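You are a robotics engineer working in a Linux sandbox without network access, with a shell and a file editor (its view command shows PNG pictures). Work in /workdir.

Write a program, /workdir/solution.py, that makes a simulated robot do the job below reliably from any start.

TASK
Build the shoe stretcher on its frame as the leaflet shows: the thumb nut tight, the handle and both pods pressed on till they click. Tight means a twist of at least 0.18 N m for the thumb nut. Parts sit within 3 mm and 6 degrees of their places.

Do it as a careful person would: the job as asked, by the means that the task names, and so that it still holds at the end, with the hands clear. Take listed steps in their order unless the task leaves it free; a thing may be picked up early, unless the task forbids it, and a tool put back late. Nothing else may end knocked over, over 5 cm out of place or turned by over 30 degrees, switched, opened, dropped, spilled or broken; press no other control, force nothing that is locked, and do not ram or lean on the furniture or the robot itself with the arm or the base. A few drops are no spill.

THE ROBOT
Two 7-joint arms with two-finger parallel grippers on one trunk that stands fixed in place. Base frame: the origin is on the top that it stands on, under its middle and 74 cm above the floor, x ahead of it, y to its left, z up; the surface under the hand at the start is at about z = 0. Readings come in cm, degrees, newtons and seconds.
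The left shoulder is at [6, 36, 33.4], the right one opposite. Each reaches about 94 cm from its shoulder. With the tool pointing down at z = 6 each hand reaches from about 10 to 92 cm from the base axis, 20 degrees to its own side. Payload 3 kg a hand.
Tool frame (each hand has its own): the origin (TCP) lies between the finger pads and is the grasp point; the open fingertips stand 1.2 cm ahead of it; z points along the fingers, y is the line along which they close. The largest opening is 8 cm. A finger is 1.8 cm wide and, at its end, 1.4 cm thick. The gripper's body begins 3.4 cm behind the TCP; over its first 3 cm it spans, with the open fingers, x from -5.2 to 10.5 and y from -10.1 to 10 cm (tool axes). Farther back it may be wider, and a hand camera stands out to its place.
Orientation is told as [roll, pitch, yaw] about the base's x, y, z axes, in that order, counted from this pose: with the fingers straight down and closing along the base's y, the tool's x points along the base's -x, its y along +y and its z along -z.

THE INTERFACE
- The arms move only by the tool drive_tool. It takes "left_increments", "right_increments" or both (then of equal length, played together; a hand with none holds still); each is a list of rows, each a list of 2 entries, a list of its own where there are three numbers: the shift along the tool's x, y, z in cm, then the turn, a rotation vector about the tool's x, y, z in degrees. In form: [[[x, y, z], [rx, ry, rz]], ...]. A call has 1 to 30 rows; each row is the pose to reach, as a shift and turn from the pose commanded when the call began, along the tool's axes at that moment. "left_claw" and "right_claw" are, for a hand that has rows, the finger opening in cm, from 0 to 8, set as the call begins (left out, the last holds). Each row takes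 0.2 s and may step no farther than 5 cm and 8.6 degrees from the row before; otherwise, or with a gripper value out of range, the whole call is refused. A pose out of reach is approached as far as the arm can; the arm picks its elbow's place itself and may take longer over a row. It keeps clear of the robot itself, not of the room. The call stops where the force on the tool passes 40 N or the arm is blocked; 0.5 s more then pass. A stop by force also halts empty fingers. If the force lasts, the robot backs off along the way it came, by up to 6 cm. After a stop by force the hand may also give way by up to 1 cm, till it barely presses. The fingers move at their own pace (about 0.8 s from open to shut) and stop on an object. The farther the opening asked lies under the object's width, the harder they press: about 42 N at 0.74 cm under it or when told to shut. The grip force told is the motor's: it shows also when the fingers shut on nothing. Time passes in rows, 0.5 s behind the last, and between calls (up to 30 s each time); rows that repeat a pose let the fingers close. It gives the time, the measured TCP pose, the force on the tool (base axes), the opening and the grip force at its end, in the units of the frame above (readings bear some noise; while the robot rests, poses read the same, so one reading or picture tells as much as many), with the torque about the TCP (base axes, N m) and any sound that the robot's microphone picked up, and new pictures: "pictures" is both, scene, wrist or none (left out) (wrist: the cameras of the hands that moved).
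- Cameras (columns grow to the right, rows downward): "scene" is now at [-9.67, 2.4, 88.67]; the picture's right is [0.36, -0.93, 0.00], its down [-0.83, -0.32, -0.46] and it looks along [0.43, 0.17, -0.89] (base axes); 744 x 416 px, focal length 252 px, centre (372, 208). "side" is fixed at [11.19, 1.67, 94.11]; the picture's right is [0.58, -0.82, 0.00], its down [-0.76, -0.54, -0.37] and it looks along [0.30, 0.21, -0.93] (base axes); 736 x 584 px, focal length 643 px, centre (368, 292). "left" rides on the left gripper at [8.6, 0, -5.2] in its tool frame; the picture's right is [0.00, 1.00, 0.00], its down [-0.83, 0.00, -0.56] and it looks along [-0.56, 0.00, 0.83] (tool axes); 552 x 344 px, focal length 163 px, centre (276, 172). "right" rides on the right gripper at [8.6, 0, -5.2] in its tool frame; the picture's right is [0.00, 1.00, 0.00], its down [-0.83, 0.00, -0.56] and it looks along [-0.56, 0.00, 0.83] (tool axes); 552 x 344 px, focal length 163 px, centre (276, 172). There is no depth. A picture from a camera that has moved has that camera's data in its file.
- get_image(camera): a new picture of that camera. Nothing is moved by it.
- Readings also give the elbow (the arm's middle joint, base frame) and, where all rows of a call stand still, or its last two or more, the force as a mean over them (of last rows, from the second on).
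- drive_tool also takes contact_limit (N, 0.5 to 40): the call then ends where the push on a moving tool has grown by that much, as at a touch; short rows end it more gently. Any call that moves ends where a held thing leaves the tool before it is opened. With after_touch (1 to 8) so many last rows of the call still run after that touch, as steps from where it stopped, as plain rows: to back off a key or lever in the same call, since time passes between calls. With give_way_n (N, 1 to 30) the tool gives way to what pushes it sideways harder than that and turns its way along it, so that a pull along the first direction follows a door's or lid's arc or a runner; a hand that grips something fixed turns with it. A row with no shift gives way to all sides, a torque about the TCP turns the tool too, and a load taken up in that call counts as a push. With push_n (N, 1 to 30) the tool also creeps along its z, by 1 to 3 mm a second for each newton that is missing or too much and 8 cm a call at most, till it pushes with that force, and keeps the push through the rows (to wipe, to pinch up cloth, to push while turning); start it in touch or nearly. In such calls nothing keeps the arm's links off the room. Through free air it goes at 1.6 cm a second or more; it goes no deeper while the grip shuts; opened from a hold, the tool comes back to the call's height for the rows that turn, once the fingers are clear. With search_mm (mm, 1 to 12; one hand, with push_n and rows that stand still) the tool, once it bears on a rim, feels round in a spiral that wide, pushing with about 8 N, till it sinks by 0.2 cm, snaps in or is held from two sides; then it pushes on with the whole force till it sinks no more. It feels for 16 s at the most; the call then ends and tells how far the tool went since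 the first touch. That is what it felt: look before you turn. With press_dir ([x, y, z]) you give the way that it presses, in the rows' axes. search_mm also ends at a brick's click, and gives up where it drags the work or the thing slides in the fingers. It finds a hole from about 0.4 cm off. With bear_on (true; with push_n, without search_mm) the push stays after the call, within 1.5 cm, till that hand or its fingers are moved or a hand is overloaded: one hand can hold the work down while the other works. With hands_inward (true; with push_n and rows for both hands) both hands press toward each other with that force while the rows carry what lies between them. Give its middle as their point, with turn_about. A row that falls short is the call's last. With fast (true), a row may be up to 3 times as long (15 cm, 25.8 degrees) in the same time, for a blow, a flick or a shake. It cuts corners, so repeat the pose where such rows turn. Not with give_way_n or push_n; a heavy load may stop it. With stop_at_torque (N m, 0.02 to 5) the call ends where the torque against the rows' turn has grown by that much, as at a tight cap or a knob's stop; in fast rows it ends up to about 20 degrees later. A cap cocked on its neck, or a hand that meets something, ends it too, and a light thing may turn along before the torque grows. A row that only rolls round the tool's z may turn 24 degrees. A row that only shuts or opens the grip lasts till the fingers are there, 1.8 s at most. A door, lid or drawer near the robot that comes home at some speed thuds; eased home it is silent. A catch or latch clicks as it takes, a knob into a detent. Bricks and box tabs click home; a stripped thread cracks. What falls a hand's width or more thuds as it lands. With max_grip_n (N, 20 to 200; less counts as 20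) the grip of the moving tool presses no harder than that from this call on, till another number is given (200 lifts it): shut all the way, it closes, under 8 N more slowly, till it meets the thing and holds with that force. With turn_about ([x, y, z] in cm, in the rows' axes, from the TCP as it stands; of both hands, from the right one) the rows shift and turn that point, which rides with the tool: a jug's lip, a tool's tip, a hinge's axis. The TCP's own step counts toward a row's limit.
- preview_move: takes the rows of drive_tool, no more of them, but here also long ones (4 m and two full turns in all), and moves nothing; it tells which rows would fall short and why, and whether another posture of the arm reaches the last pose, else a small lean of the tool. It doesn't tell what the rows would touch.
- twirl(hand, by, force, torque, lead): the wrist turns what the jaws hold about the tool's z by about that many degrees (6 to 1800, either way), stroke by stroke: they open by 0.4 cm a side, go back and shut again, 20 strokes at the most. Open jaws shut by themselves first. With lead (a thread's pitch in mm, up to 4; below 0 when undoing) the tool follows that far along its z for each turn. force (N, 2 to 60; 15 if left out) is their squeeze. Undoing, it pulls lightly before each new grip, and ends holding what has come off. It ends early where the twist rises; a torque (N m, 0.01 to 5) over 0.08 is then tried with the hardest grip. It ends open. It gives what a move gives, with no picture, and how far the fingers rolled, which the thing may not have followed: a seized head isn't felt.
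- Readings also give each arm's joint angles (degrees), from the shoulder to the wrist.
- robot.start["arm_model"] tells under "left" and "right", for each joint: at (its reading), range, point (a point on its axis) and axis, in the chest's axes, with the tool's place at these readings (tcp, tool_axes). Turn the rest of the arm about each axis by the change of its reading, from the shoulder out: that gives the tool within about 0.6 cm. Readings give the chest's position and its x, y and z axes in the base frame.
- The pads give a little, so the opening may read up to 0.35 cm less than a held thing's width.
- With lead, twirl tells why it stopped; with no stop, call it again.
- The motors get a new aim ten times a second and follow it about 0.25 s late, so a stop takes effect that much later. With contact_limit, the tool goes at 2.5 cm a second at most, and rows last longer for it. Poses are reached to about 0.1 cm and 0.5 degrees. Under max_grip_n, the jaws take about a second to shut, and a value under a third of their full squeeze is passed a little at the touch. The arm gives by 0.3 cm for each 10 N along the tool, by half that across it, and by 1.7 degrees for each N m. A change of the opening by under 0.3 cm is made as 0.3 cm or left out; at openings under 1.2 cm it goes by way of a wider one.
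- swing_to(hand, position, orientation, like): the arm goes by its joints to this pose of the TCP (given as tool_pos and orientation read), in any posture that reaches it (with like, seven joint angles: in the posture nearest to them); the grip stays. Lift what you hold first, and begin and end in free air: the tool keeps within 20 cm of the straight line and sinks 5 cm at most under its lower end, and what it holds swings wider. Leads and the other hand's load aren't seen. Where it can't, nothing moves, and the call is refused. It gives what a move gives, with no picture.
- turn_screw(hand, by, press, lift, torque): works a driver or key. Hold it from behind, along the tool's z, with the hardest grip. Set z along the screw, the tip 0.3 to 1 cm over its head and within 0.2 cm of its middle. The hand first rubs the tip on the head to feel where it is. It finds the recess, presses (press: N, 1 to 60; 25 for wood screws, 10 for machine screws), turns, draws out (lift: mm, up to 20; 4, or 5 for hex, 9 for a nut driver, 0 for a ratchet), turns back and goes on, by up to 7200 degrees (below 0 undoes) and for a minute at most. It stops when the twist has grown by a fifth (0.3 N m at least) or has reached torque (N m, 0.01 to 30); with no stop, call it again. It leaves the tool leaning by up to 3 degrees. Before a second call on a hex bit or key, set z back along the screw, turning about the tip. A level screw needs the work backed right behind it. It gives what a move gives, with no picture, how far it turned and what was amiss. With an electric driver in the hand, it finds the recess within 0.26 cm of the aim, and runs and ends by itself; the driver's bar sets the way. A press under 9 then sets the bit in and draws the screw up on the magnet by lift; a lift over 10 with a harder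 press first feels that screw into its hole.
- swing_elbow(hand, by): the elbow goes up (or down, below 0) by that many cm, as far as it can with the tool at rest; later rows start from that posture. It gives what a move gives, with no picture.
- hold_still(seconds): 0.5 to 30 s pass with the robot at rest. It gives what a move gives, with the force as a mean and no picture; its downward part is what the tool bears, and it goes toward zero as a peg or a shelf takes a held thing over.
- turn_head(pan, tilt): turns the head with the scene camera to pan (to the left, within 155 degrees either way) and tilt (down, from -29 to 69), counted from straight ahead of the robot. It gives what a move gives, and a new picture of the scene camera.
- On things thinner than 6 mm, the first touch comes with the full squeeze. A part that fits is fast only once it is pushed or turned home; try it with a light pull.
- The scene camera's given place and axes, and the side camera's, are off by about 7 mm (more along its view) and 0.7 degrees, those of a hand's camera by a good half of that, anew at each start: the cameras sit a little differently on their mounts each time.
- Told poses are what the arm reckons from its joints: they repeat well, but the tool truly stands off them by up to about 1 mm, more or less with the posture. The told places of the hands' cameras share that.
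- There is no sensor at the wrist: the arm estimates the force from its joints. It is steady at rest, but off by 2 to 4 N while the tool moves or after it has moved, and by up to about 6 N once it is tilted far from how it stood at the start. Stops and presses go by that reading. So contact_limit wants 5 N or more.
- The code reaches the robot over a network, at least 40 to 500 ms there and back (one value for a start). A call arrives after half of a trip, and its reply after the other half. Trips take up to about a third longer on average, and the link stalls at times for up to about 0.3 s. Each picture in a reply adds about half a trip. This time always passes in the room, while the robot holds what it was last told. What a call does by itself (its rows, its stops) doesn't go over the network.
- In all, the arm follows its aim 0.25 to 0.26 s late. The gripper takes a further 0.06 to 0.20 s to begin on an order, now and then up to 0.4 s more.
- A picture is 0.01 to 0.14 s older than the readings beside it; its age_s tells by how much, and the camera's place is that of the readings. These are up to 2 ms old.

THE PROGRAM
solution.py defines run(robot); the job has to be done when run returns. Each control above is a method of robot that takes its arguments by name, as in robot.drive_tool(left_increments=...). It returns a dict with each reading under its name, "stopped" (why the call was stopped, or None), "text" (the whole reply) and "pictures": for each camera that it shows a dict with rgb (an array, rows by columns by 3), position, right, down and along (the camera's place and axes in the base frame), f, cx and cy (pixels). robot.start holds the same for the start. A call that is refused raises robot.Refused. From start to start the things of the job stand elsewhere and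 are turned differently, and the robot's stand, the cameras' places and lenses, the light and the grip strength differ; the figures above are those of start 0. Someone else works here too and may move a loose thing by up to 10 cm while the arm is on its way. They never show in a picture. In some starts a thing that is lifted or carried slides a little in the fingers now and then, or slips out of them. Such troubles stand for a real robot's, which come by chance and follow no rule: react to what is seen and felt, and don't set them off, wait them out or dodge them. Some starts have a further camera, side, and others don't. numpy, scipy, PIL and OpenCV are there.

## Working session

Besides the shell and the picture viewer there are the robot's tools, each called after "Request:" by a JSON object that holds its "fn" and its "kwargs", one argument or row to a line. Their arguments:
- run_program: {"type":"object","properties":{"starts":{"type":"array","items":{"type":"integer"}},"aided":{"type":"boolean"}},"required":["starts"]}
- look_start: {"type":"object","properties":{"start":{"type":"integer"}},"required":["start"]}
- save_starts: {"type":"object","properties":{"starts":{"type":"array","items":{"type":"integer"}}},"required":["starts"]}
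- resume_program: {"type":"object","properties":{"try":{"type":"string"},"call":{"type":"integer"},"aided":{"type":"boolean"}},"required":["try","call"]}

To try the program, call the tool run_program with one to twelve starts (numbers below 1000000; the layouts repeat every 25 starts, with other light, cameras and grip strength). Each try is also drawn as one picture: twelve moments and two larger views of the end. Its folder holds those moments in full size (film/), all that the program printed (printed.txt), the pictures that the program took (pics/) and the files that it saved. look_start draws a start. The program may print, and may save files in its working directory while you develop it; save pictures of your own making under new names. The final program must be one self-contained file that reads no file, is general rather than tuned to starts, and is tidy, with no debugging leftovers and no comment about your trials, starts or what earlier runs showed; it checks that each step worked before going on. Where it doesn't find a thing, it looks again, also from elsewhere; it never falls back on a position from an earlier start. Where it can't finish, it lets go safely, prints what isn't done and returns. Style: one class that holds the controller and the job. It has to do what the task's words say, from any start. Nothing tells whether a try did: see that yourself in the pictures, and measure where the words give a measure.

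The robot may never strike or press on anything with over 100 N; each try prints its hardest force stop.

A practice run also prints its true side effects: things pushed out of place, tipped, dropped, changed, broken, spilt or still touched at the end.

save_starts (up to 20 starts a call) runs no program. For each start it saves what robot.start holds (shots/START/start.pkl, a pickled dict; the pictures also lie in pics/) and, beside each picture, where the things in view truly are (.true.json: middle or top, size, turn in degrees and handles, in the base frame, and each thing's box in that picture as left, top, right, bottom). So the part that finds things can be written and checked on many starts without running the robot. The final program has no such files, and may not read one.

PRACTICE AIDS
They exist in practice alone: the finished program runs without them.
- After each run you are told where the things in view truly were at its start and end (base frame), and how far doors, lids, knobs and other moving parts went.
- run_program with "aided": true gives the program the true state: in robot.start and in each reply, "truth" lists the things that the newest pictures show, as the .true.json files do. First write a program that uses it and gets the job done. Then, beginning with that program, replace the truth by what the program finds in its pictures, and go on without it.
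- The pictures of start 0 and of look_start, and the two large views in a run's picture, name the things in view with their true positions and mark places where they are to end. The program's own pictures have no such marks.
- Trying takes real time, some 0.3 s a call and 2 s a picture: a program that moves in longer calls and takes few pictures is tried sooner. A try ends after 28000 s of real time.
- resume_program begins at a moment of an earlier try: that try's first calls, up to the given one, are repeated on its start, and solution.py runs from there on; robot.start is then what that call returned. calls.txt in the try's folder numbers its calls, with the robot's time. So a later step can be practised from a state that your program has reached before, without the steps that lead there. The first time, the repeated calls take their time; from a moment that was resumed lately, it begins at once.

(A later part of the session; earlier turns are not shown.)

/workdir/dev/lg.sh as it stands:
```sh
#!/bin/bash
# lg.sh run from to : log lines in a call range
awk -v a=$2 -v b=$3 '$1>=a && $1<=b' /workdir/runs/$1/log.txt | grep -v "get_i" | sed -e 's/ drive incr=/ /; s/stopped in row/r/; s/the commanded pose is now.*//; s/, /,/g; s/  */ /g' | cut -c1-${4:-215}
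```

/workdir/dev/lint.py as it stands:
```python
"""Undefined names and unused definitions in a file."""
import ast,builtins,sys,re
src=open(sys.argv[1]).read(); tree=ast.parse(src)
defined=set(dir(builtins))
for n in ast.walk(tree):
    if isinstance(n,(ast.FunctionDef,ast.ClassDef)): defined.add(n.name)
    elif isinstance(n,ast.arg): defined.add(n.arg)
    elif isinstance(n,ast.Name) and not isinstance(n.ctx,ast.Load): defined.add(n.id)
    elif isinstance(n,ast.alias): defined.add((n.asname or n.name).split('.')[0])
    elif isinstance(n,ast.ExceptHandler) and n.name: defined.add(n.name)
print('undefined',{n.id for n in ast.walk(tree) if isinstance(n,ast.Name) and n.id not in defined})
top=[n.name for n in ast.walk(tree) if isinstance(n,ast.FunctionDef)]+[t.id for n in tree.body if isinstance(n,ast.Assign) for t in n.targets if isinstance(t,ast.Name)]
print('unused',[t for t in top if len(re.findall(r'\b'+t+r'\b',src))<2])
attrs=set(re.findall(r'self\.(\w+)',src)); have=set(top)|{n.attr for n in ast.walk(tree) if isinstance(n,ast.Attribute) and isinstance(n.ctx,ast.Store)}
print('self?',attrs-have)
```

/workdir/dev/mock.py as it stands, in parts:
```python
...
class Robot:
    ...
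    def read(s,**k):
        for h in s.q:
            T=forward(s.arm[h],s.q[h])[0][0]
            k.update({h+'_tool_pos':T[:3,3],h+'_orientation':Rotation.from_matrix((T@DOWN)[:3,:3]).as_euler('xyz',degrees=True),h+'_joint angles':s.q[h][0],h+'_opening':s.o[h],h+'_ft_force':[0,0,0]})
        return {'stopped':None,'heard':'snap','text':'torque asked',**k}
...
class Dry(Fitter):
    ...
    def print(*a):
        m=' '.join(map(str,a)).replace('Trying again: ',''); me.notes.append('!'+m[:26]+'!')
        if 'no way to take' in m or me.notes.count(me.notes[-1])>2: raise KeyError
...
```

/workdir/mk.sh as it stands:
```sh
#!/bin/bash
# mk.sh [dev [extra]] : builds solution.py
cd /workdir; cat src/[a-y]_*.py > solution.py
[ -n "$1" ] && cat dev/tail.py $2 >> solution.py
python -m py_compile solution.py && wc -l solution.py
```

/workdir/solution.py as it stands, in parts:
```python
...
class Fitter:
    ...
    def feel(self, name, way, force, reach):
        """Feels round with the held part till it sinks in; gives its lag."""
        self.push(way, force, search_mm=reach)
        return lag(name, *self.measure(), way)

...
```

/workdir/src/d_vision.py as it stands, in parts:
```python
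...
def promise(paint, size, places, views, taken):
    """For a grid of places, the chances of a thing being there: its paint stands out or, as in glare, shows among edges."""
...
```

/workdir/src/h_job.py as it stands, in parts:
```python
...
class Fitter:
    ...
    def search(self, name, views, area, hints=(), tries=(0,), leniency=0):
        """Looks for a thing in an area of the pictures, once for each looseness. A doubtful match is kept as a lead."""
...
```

```bash
cd /workdir && grep -n "PLAN\|!!\|SEE .* pod\|SEAT nut" runs/037_start413/log.txt | cut -c1-170 | cut -d: -f2-; echo; grep -n "PLAN blue\|!!\|SEE blue pod" runs/037_start420/log.txt | cut -c1-170| cut -d: -f2-
```

```text
 35    74 SEE white pod 1.40 [57.9  21.66  0.8 ] hd 6 up [-0. -0.  1.] 13 
 35    74 SEE white pod 1.39 [57.81 21.83  0.8 ] hd 87 up [-0. -0.  1.] 13 
 35    74 SEE white pod 1.39 [57.91 21.66  0.8 ] hd 3 up [0. 0. 1.] 13 
 35    74 SEE blue pod 2.06 [61.9  38.35  0.8 ] hd 49 up [-0. -0.  1.] 13 
 40   112 SEE white pod 1.45 [55.58 22.74  0.8 ] hd -73 up [-0. -0.  1.] 2 
 42   119 SEE white pod 1.45 [59.5  22.33  6.76] hd 129 up [0.25 0.15 0.96] 3 
 44   128 SEE white pod 1.40 [55.63 19.59  2.74] hd -70 up [-0.53  0.4   0.75] 4 
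 63   167 SEE white pod 1.57 [54.73 36.13  0.83] hd -54 up [ 0.91 -0.1   0.4 ] 12 
 63   167 SEE white pod 1.57 [54.73 36.11  0.83] hd -70 up [0.95 0.23 0.22] 12 
 63   167 SEE white pod 1.50 [46.   28.51  2.  ] hd -45 up [ 0.92 -0.06  0.38] 12 
 63   167 SEE white pod 1.47 [46.04 28.27  2.04] hd -83 up [ 0.61 -0.17  0.78] 12 
 63   167 !! Trying again: the white pod was not found.
 72   203 SEE white pod 1.86 [54.42 36.03  0.8 ] hd -173 up [-0. -0.  1.] 2 
 72   203 PLAN white pod left stage c13.2 take [54.57 36.18  1.56] 0,-25,-83 put [44.41 40.    1.57] 0,-15,-90 w3.1 n18 51.0s
 72   203 PLAN white pod None 58.0s
 72   203 PLAN heel right stage c5.6 take [34.47 28.74  4.16] 0,0,133 put [20.83 -3.39  4.2 ] 0,0,130 w7.3 n26 13.5s
 72   203 PLAN heel None 13.5s
 72   203 PLAN nut left mount c0.1 take [41.43 40.39  1.49] 0,0,-37 put [36.51  5.65  7.6 ] 0,0,-30 w3.6 n24 0.5s
 72   203 PLAN nut None 0.5s
 72   203 PLAN blue pod left shove c15.6 take [65.26 38.6   1.47] 0,-15,-90 put [50.26 38.6   1.47] 0,-15,-90 w0.0 n16 56.4s
 72   203 PLAN blue pod left stage c13.4 take [61.79 38.23  1.57] 0,-15,-71 put [34.28 -9.91  1.57] 0,-15,-20 w3.1 n35 58.4s
 76   241 SEE blue pod 2.06 [62.16 38.12  0.8 ] hd 45 up [-0. -0.  1.] 1 
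 76   241 SEE blue pod 2.06 [62.16 38.12  0.8 ] hd 44 up [-0. -0.  1.] 1 
 81   251 !! Trying again: the blue pod did not come between the fingers.
 87   259 SEE blue pod 1.80 [61.75 40.09  0.8 ] hd 69 up [-0.  0.  1.] 2 
 87   259 PLAN blue pod left stage c12.9 take [61.64 39.8   1.57] 0,-15,-111 put [44.09 39.73  1.57] 0,-15,-120 w2.6 n23 55.0s
 87   259 PLAN blue pod left stage c9.6 take [61.64 39.8   1.57] 0,-15,-111 put [34.54 -9.86  1.57] 0,-15,-20 w2.6 n38 56.2s
 91   295 !! Trying again: no way to a pose was found.
 91   295 PLAN blue pod left stage c15.9 take [61.64 39.8   1.57] 0,-15,-111 put [44.09 39.73  1.57] 0,-15,-120 w2.6 n23 64.8s
 91   295 PLAN blue pod None 70.2s
 91   295 PLAN left half left mount c0.1 take [43.04 -6.26  1.99] 0,0,-91 put [38.88  2.21  6.3 ] 0,0,-90 w5.5 n16 0.3s
111   352 PLAN right half left mount c0.1 take [19.64 -5.71  2.  ] 0,0,-99 put [34.2   2.16  6.3 ] 0,0,-90 w5.5 n19 0.4s
131   378 PLAN spindle right mount c1.3 take [17.23 14.39  3.28] 0,0,-115 put [36.56 15.67  4.42] 0,0,-90 w2.5 n19 1.4s
155   419 PLAN heel right stage c5.6 take [34.47 28.74  4.16] 0,0,133 put [20.83 -3.39  4.2 ] 0,0,130 w7.3 n26 17.0s
168   460 PLAN heel left mount c0.6 take [20.14 -3.97  3.2 ] 0,0,-140 put [36.5  15.89  4.6 ] 0,0,-90 w7.5 n23 0.5s
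192   499 PLAN yoke left mount c0.1 take [44.57 28.24  2.54] 0,0,-79 put [36.51  7.89  7.2 ] 0,0,-90 w6.0 n19 0.4s
210   523 PLAN nut left mount c0.1 take [41.43 40.39  1.49] 0,0,-37 put [36.52  5.61  7.6 ] 0,0,-30 w3.6 n23 0.6s
228   583 SEAT nut s0.26 off [-0.01 -0.    0.08] [-0.  -0.1  0. ] 
228   583 !! Trying again: the nut does not show on its seat.
231   586 SEAT nut s0.25 off [-0.01 -0.    0.02] [ 0.1 -0.1 -0. ] 
233   589 SEAT nut s0.35 off [ 0.01 -0.   -0.14] [ 0.   0.1 -0. ] 
235   596 SEAT nut s0.34 off [-0.    0.    0.44] [-0. -0. -0.] 
235   596 PLAN nut left right c25.0 take [37.24  0.7   5.8 ] 0,-10,-74 put [ 27.   -10.42   1.84] 0,50,-90 w4.1 n25 50.4s
253   654 PLAN nut left mount c0.0 take [ 27.   -11.74   1.5 ] 0,0,-180 put [36.5   5.66  7.6 ] 0,0,-180 w3.6 n19 0.3s
278   863 SEAT nut s0.88 off [ 0.   -0.01  0.04] [ 0.1  0.2 -0. ] 
278   863 PLAN wheel left mount c0.1 take [43.65 33.31  3.88] 0,0,102 put [36.5  22.13  4.3 ] 0,0,90 w5.2 n17 0.5s
299   897 PLAN handle right stage c6.7 take [23.33 27.26  3.38] 0,-10,156 put [20.25 -1.74  2.05] 0,0,150 w5.8 n24 6.2s
316   936 PLAN handle left mount c1.6 take [20.55 -1.22  2.05] 0,0,-120 put [36.5  26.16  4.62] 0,0,-90 w3.7 n24 0.7s
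340   996 PLAN white pod left stage c15.4 take [54.57 36.18  1.56] 0,25,97 put [45.16 40.    1.57] 0,15,90 w3.1 n18 39.7s
343  1033 SEE white pod 2.35 [54.37 36.02  0.8 ] hd -173 up [0. 0. 1.] 1 
343  1033 SEE white pod 2.35 [54.37 36.02  0.8 ] hd -173 up [0. 0. 1.] 1 
354  1050 PLAN white pod left mount c7.0 take [46.16 40.    1.51] 0,-12,180 put [39.21  1.77  5.52] 0,78,-70 w2.8 n39 0.8s
357  1060 SEE white pod 2.05 [45.02 39.93  0.8 ] hd 179 up [0. 0. 1.] 1 
357  1060 SEE white pod 2.06 [45.03 39.93  0.8 ] hd 180 up [0. 0. 1.] 1 
377  1095 PLAN blue pod left stage c16.1 take [61.64 39.8   1.57] 0,-15,-111 put [44.84 39.73  1.57] 0,-15,-120 w2.6 n23 55.0s
379  1130 SEE blue pod 2.27 [61.82 40.12  0.8 ] hd 70 up [-0. -0.  1.] 1 
379  1130 SEE blue pod 2.27 [61.82 40.12  0.8 ] hd 71 up [-0.  0.  1.] 1 
390  1147 PLAN blue pod left mount c6.5 take [44.42 39.    1.55] 0,-16,60 put [33.43  0.9   5.22] 0,74,-140 w2.8 n63 3.0s
398  1168 SEE blue pod 2.01 [45.05 40.21  0.8 ] hd 73 up [0. 0. 1.] 1 
398  1168 SEE blue pod 2.01 [45.04 40.21  0.8 ] hd 75 up [ 0. -0.  1.] 1 
398  1168 !! The blue pod does not lie where it seemed to.
398  1168 PLAN blue pod left mount c5.5 take [44.71 39.1   1.55] 0,-16,73 put [33.52  0.81  5.22] 0,74,-130 w2.8 n51 4.5s
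400  1176 SEE blue pod 1.96 [45.   40.03  0.8 ] hd 63 up [-0. -0.  1.] 1 
400  1176 SEE blue pod 1.98 [44.99 40.05  0.8 ] hd 67 up [-0.  0.  1.] 1 
421  1216 !! The shoe stretcher is built.

 35    83 SEE blue pod 1.82 [49.7  54.98  0.5 ] hd -171 up [ 0.74 -0.06  0.67] 13 
 35    83 PLAN blue pod left right c5.8 take [49.91 55.02  1.27] 0,0,-167 put [45.37 57.22  1.54] 0,48,150 w3.1 n60 3.7s
 35    83 PLAN blue pod None 3.7s
129   305 !! The heel does not lie where it seemed to.
270   809 PLAN blue pod left right c5.8 take [49.91 55.02  1.27] 0,0,-167 put [45.37 57.47  1.54] 0,48,150 w3.1 n60 4.4s
275   827 SEE blue pod 2.13 [49.36 55.05  0.59] hd 23 up [ 0.72 -0.15  0.67] 1 
275   827 SEE blue pod 2.17 [49.36 55.04  0.57] hd 0 up [ 0.75 -0.04  0.66] 1 
275   827 !! The blue pod does not lie where it seemed to.
275   827 PLAN blue pod left right c4.8 take [49.15 55.04  1.34] 0,-10,-2 put [45.97 57.63  1.56] 0,38,60 w3.1 n28 4.5s
278   840 SEE blue pod 2.02 [49.54 55.12  0.81] hd 158 up [ 0.62 -0.02 -0.79] 1 
278   840 SEE blue pod 2.03 [49.07 55.12  1.16] hd -171 up [0.7  0.02 0.72] 1 
278   840 !! The blue pod does not lie where it seemed to.
278   840 PLAN blue pod left stage c19.7 take [49.94 54.51  1.31] -1,-1,117 put [45.87 57.15  1.66] 0,45,110 w3.1 n21 3.7s
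280   851 SEE blue pod 2.03 [49.53 55.13  0.91] hd -71 up [0.73 0.51 0.45] 1 
280   851 SEE blue pod 2.19 [49.38 55.3   0.8 ] hd 123 up [-0.  0.  1.] 1 
280   851 !! The blue pod does not lie where it seemed to.
280   851 PLAN blue pod left stage c5.5 take [49.55 55.04  1.38] 0,0,-57 put [45.91 56.98  1.38] 0,0,-60 w2.6 n16 2.9s
283   863 SEE blue pod 2.09 [49.39 55.3   0.8 ] hd 126 up [ 0. -0.  1.] 1 
283   863 SEE blue pod 2.09 [49.39 55.29  0.8 ] hd 126 up [ 0. -0.  1.] 1 
294   882 PLAN blue pod left mount c1.5 take [46.33 56.25  1.51] 0,-12,120 put [33.56 20.8   5.22] 0,78,-130 w2.8 n56 0.7s
297   890 SEE blue pod 2.24 [45.62 57.27  0.8 ] hd 120 up [-0. -0.  1.] 1 
297   890 SEE blue pod 2.25 [45.62 57.27  0.8 ] hd 122 up [-0.  0.  1.] 1 
322   939 !! The shoe stretcher is built.
```

```bash
cd /workdir && dev/lg.sh 037_start413 72 92 200; echo; dev/lg.sh 037_start413 211 229 230
```

```text
 72 203 SEE white pod 1.86 [54.42 36.03 0.8 ] hd -173 up [-0. -0. 1.] 2 
 72 203 PLAN white pod left stage c13.2 take [54.57 36.18 1.56] 0,-25,-83 put [44.41 40. 1.57] 0,-15,-90 w3.1 n18 51.0s
 72 203 PLAN white pod None 58.0s
 72 203 PLAN heel right stage c5.6 take [34.47 28.74 4.16] 0,0,133 put [20.83 -3.39 4.2 ] 0,0,130 w7.3 n26 13.5s
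 72 203 PLAN heel None 13.5s
 72 203 PLAN nut left mount c0.1 take [41.43 40.39 1.49] 0,0,-37 put [36.51 5.65 7.6 ] 0,0,-30 w3.6 n24 0.5s
 72 203 PLAN nut None 0.5s
 72 203 PLAN blue pod left shove c15.6 take [65.26 38.6 1.47] 0,-15,-90 put [50.26 38.6 1.47] 0,-15,-90 w0.0 n16 56.4s
 72 203 PLAN blue pod left stage c13.4 take [61.79 38.23 1.57] 0,-15,-71 put [34.28 -9.91 1.57] 0,-15,-20 w3.1 n35 58.4s
 73 235 . L 6 > [52.73,36.78,24.95] [0.1,0.2,-15.2] F [-2.4,-0.4,0.1] o 8.01 q 2 -7 -2 140 0 47 -15 
 74 238 . L swing > [61.41,39.3,24.96] [-0.1,-15.0,-70.9] F [-0.8,1.0,-0.3] o 8.01 q -35 6 29 125 15 46 -88 
 75 241 . L 11 claw=3.1 > [61.43,39.32,5.98] [-0.1,-15.0,-70.9] F [-0.7,1.2,-0.8] o 3.08 q -33 31 26 127 4 22 -85 
 76 241 SEE blue pod 2.06 [62.16 38.12 0.8 ] hd 45 up [-0. -0. 1.] 1 
 76 241 SEE blue pod 2.06 [62.16 38.12 0.8 ] hd 44 up [-0. -0. 1.] 1 
 77 244 . L 1 > [61.85,38.82,4.36] [-0.1,-14.9,-75.7] F [-1.1,0.2,-1.0] o 3.08 q -32 34 25 125 1 22 -88 
 78 247 . L 13 cont=10 > [62.11,37.96,1.7] [0.0,-15.0,-75.6] F [-0.7,0.5,0.0] o 3.08 q -29 38 24 123 0 19 -86 
 79 248 . L 1 claw=0.0 > [62.1,37.96,1.7] [0.5,-14.9,-75.7] F [-0.8,-0.4,-0.5] o 0.0 q -29 38 24 124 0 18 -87 
 80 250 . L 1 claw=3.1 > [62.09,37.96,1.69] [0.5,-14.9,-75.7] F [-0.7,-0.4,-0.6] o 3.11 q -29 38 24 124 0 18 -87 
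 81 251 . L 4 > [61.76,39.13,6.06] [0.6,-14.9,-75.7] F [-0.6,0.6,0.0] o 3.11 q -33 31 27 126 2 23 -88 
 81 251 !! Trying again: the blue pod did not come between the fingers.
 82 252 . L 1 > [61.7,39.14,10.2] [0.5,-14.9,-75.7] F [-1.4,-1.0,-0.1] o 3.11 q -36 26 29 127 4 27 -88 
 83 254 . L 4 claw=8.0 > [61.77,40.07,14.94] [-0.2,-0.2,-75.6] F [-0.6,-0.4,0.5] o 7.98 q -25 18 21 125 -10 38 -72 
 85 255 . L 1 > [61.75,40.07,15.5] [-0.2,-0.2,-75.5] F [-1.1,-0.9,-0.6] o 7.98 q -26 17 21 125 -10 38 -72 
 86 259 . L 13 claw=8.0 > [64.07,38.6,21.4] [-0.2,0.0,-166.3] F [-0.9,-0.5,0.2] o 7.98 q -33 16 32 118 -11 48 -160 
 87 259 SEE blue pod 1.80 [61.75 40.09 0.8 ] hd 69 up [-0. 0. 1.] 2 
 87 259 PLAN blue pod left stage c12.9 take [61.64 39.8 1.57] 0,-15,-111 put [44.09 39.73 1.57] 0,-15,-120 w2.6 n23 55.0s
 87 259 PLAN blue pod left stage c9.6 take [61.64 39.8 1.57] 0,-15,-111 put [34.54 -9.86 1.57] 0,-15,-20 w2.6 n38 56.2s
 88 290 . L 4 > [64.1,38.65,24.99] [-0.2,0.0,-166.2] F [-2.1,0.7,-0.8] o 7.98 q -34 13 33 117 -9 52 -162 
 89 292 . L 3 > [64.1,38.65,24.98] [-0.2,0.0,-166.2] F [-2.1,0.7,-0.8] o 7.98 q -34 13 33 117 -9 52 -162 
 90 293 . L 3 > [64.11,38.65,25.08] [-0.2,0.0,-166.2] F [-1.7,0.3,-0.8] o 7.98 q -34 12 33 117 -9 52 -162 
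 91 295 . L 3 > [64.11,38.65,25.08] [-0.2,0.0,-166.2] F [-1.7,0.3,-0.8] o 7.98 q -34 12 33 117 -9 52 -162 
 91 295 !! Trying again: no way to a pose was found.
 91 295 PLAN blue pod left stage c15.9 take [61.64 39.8 1.57] 0,-15,-111 put [44.09 39.73 1.57] 0,-15,-120 w2.6 n23 64.8s
 91 295 PLAN blue pod None 70.2s
 91 295 PLAN left half left mount c0.1 take [43.04 -6.26 1.99] 0,0,-91 put [38.88 2.21 6.3 ] 0,0,-90 w5.5 n16 0.3s
 92 329 . L 19 claw=5.6 > [43.14,-6.42,6.58] [0.6,-0.2,-90.5] F [0.0,-0.3,-0.1] o 5.57 q 21 31 25 122 -27 30 -22 

211 527 . L 13 claw=3.6 > [41.28,40.46,6.05] [-0.1,0.3,-37.1] F [-0.9,0.1,0.4] o 3.61 q -29 9 18 162 -17 9 -31 
212 527 SEE nut 2.39 [41.48 40.48 0.7 ] hd 169 up [-1. 0. -0.] 1 
212 527 SEE nut 2.40 [41.48 40.48 0.7 ] hd 161 up [-1. 0. -0.] 1 
213 530 . L 1 > [41.47,40.48,4.48] [0.1,0.2,-33.9] F [-1.7,1.4,0.3] o 3.61 q -24 12 11 160 -23 7 -24 
214 534 . L 13 cont=10 > [41.54,40.47,1.52] [0.0,0.2,-33.8] F [0.1,-0.9,0.2] o 3.61 q -16 19 2 158 -28 2 -19 
215 535 . L 1 claw=0.0 > [41.57,40.45,1.54] [-0.1,-0.1,-34.2] F [0.3,0.1,0.5] o 2.49 q -17 19 3 158 -28 2 -19 
217 536 . L 1 > [41.55,40.46,4.99] [-0.1,0.0,-34.2] F [0.9,1.2,-1.5] o 2.49 q -27 11 15 161 -22 7 -25 
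218 540 . L 14 > [36.56,5.5,9.27] [0.0,-0.2,-30.0] F [-0.2,0.7,0.2] o 2.49 q 7 11 34 149 -18 21 28 
219 540 MEAS nut s0.85 slid [-0.05 0.03 0.05 -0.32 -0.44 -0.1 ] miss [-0.08 0.11 -1.66] [-0. 0.8 -0. ] fr [ 0.04 0. -0.04] c [36.63 5.5 8.42] 
220 541 . L 2 > [36.52,5.69,8.73] [0.0,-0.1,-29.9] F [-0.3,-0.1,0.8] o 2.49 q 8 12 33 149 -20 20 29 
221 541 MEAS nut s0.85 slid [-0.07 0.03 0.06 -0.29 -0.31 -0.06] miss [-0.07 -0.05 -1.1 ] [-0. 0.5 -0. ] fr [ 0.01 0.03 -0.03] c [36.61 5.68 7.87] 
222 543 . L 2 > [36.41,5.64,8.86] [0.1,-0.2,-30.0] F [1.4,0.2,-0.8] o 2.49 q 5 12 35 149 -21 20 30 
223 543 MEAS nut s0.88 slid [-0.09 0.03 0.07 -0.34 -0.44 -0.03] miss [ 0.01 -0. -1.2 ] [-0.1 0.8 0. ] fr [ 0.01 0.01 -0. ] c [36.51 5.62 7.99] 
224 545 . L 5 cont=7 > [36.46,5.62,8.19] [0.0,0.0,-30.0] F [1.1,0.7,-1.3] o 2.49 q 6 14 33 149 -23 20 32 
225 545 MEAS nut s0.86 slid [-0.09 0.03 0.08 -0.13 -0.78 0.01] miss [-0.09 0.06 -0.55] [ 0.3 0.8 -0. ] fr [-0.04 0.04 -0.04] c [36.56 5.59 7.31] 
226 581 . L twirl by=720 forc=20 torq=0.3 lead=1.0 > [36.49,5.87,8.68] [0.4,0.4,-100.2] F [0.5,1.1,-0.2] o 0.0 q -3 15 43 149 -29 22 -33 STOP the grip shut on nothing {'fingers rolled': '430.0','strokes': '3'}
227 583 . L 4 > [36.47,5.95,13.23] [0.3,0.4,-100.1] F [-0.4,-0.1,-0.8] o 0.0 q -13 4 56 151 -9 26 -48 
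228 583 SEAT nut s0.26 off [-0.01 -0. 0.08] [-0. -0.1 0. ] 
228 583 !! Trying again: the nut does not show on its seat.
229 585 . L 1 > [36.44,5.9,15.89] [0.3,0.3,-100.2] F [-0.6,0.2,0.1] o 0.0 q -13 -3 58 151 5 31 -59 
```

```bash
cd /workdir && python - <<'E'
import re,glob
for d in sorted(glob.glob('runs/03[1-7]*')):
    L=open(d+'/log.txt').read().split('\n')
    for i,l in enumerate(L):
        if 'twirl' in l and 'MEAS nut' in L[i-1]:
            m=re.search(r'miss \[(.*?)\]',L[i-1]); e=L[i-2]; z0=re.search(r'> \[(.*?)\] .*F \[(.*?)\]',e); t=re.search(r'> \[(.*?)\] .*F \[(.*?)\]',l)
            print(d[5:].replace('_start',':'),' '.join(m[1].split()),'| z',z0[1].split(', ')[2],'F',z0[2].split(', ')[2],'T' if 'STOP' in e else '-','->',t[1].split(', ')[2],re.sub(r".*STOP |\{.*",'',l)[:25] if 'STOP' in l else '',re.search(r"rolled': '(\d+)",l)[1])
E
```

```text
031:53 0.09 -0.09 -0.66 | z 8.26 F 0.2 - -> 8.06  720
031:56 0.06 -0.1 -0.49 | z 8.22 F -0.4 T -> 8.32  720
031:57 0.02 -0.05 -0.63 | z 8.2 F 1.1 - -> 7.97  720
031:59 -0.04 -0. -0.63 | z 8.15 F 0.2 T -> 7.93  720
031:63 0.05 0.01 -0.63 | z 8.27 F -1.6 - -> 8.07  720
031:64 0. -0.07 -0.62 | z 8.2 F 1.3 T -> 7.95  720
031:66 0.01 0.06 -0.66 | z 8.2 F 0.1 T -> 7.98  720
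031:67 0.05 0.03 -0.8 | z 8.6 F 1.6 T -> 8.55  720
031:68 -0.1 -0.04 -0.61 | z 8.22 F 0.3 - -> 7.92  720
031:73 0. -0.07 -0.55 | z 8.2 F -0.4 - -> 8.05  720
032:156 -0. 0.03 -0.64 | z 8.28 F 0.5 T -> 8.45  720
032:159 0. -0.01 -0.64 | z 8.26 F 1.9 - -> 7.97  720
032:164 0.05 -0.07 -0.56 | z 8.15 F 0.0 T -> 7.9  720
032:166 0.01 -0.03 -0.65 | z 8.26 F 1.7 - -> 8.08  720
032:167 -0.02 0.03 -0.58 | z 8.24 F -1.0 T -> 8.03  720
032:168 0.07 0.05 -0.57 | z 8.2 F 1.7 T -> 7.93  720
032:174 -0.03 -0.13 -0.56 | z 8.2 F -1.6 T -> 8.36  720
033:200 -0.03 -0.06 -0.59 | z 8.23 F 1.0 T -> 8.09  720
033:201 -0.03 0.06 -0.65 | z 8.56 F -0.5 T -> 8.21  720
033:202 0.06 -0.02 -0.6 | z 8.18 F -0.5 T -> 7.98  720
033:204 -0.01 0.02 -0.63 | z 8.2 F -1.9 - -> 8.03  720
033:208 0.06 -0. -0.58 | z 8.21 F 0.4 T -> 7.95  720
033:210 0.01 -0.05 -0.65 | z 8.29 F 2.3 T -> 8.07  720
033:211 0.03 0.02 -0.6 | z 8.18 F -0.8 - -> 7.91  720
034:300 -0.02 0.01 -0.61 | z 8.2 F 0.2 - -> 7.95  720
034:301 0.06 -0.02 -0.58 | z 8.18 F 1.2 T -> 8.04  720
034:302 -0.03 -0.04 -0.57 | z 8.2 F -0.6 T -> 7.95  720
034:303 -0.03 0.06 -0.77 | z 8.39 F 2.1 - -> 8.02  720
034:304 -0.05 0.03 -0.65 | z 8.28 F 2.2 - -> 8.01  720
034:305 -0.03 -0.11 -0.55 | z 8.15 F 0.4 T -> 8.01  720
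034:306 0.01 -0.02 -0.71 | z 8.26 F -1.9 - -> 8.25  720
034:307 -0.02 0.02 -0.58 | z 8.23 F -0.4 T -> 8.06  720
034:308 -0.06 0.02 -0.56 | z 8.15 F 2.3 T -> 7.87  720
034:309 -0.14 -0.02 -0.55 | z 8.18 F -2.1 T -> 7.95  720
034:310 0. -0.01 -0.59 | z 8.24 F 2.5 T -> 8.0  720
034:311 0.01 0.07 -0.56 | z 8.13 F 2.0 T -> 7.94  720
035:313 0.01 -0.05 -0.77 | z 8.52 F 5.2 - -> 8.09  720
035:314 0.01 -0.01 -0.64 | z 8.24 F 0.3 T -> 8.1  720
035:315 0.08 -0.02 -0.66 | z 8.44 F -0.3 T -> 8.46  720
035:316 0.02 0.04 -0.55 | z 8.19 F 2.1 - -> 7.99  720
035:317 -0.01 0.05 -0.58 | z 8.13 F -0.7 T -> 7.93  720
035:318 -0.02 0.02 -0.59 | z 8.21 F 1.3 T -> 7.9  720
035:319 -0.05 -0.02 -0.66 | z 8.26 F 0.0 - -> 8.03  720
035:320 0.03 0.07 -0.59 | z 8.22 F -0.8 T -> 8.02  720
035:321 -0.03 -0.03 -0.58 | z 8.19 F -0.6 T -> 7.94  720
035:322 -0.07 -0.03 -0.62 | z 8.32 F 1.6 - -> 8.13  720
035:323 -0.06 -0.03 -0.65 | z 8.3 F -0.9 - -> 7.96  720
035:324 0.06 -0.08 -0.64 | z 8.28 F 0.5 - -> 8.15  720
036:326 -0.04 -0.03 -0.72 | z 8.41 F 1.0 T -> 8.28  720
036:343 0.01 0.01 -0.77 | z 8.41 F 5.0 - -> 7.89  720
036:347 -0.06 0.02 -0.64 | z 8.32 F 0.6 - -> 8.08  720
037:412 0.01 -0.02 -0.62 | z 8.26 F 0.9 - -> 8.12  720
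037:413 -0.09 0.06 -0.55 | z 8.19 F -1.3 - -> 8.68 the grip shut on nothing  430
037:413 0.04 -0.01 -0.59 | z 8.17 F -1.0 - -> 7.84  720
037:414 0.05 -0.03 -0.59 | z 8.26 F -1.2 - -> 8.08  720
037:415 0.06 0.03 -0.58 | z 8.16 F 3.3 - -> 7.97  720
037:416 0.06 -0.09 -0.66 | z 8.3 F 0.9 - -> 8.3  720
037:417 -0.01 -0.06 -0.63 | z 8.28 F 2.2 T -> 8.09  720
037:418 0.05 -0.01 -0.58 | z 8.18 F -0.8 - -> 7.97  720
037:419 0.1 0.07 -0.55 | z 8.22 F 0.3 T -> 7.97  720
037:420 0.05 0.05 -0.59 | z 8.17 F -0.5 - -> 7.97  720
037:421 -0.09 -0.03 -0.54 | z 8.21 F 2.3 T -> 8.05  720
037:423 0.04 0.08 -0.63 | z 8.33 F -0.9 - -> 8.04  720
```

```bash
cd /workdir && ./mk.sh && python dev/lint.py solution.py && ./mk.sh dev
```

```text
1994 solution.py
undefined set()
unused ['__init__']
self? set()
2052 solution.py
```

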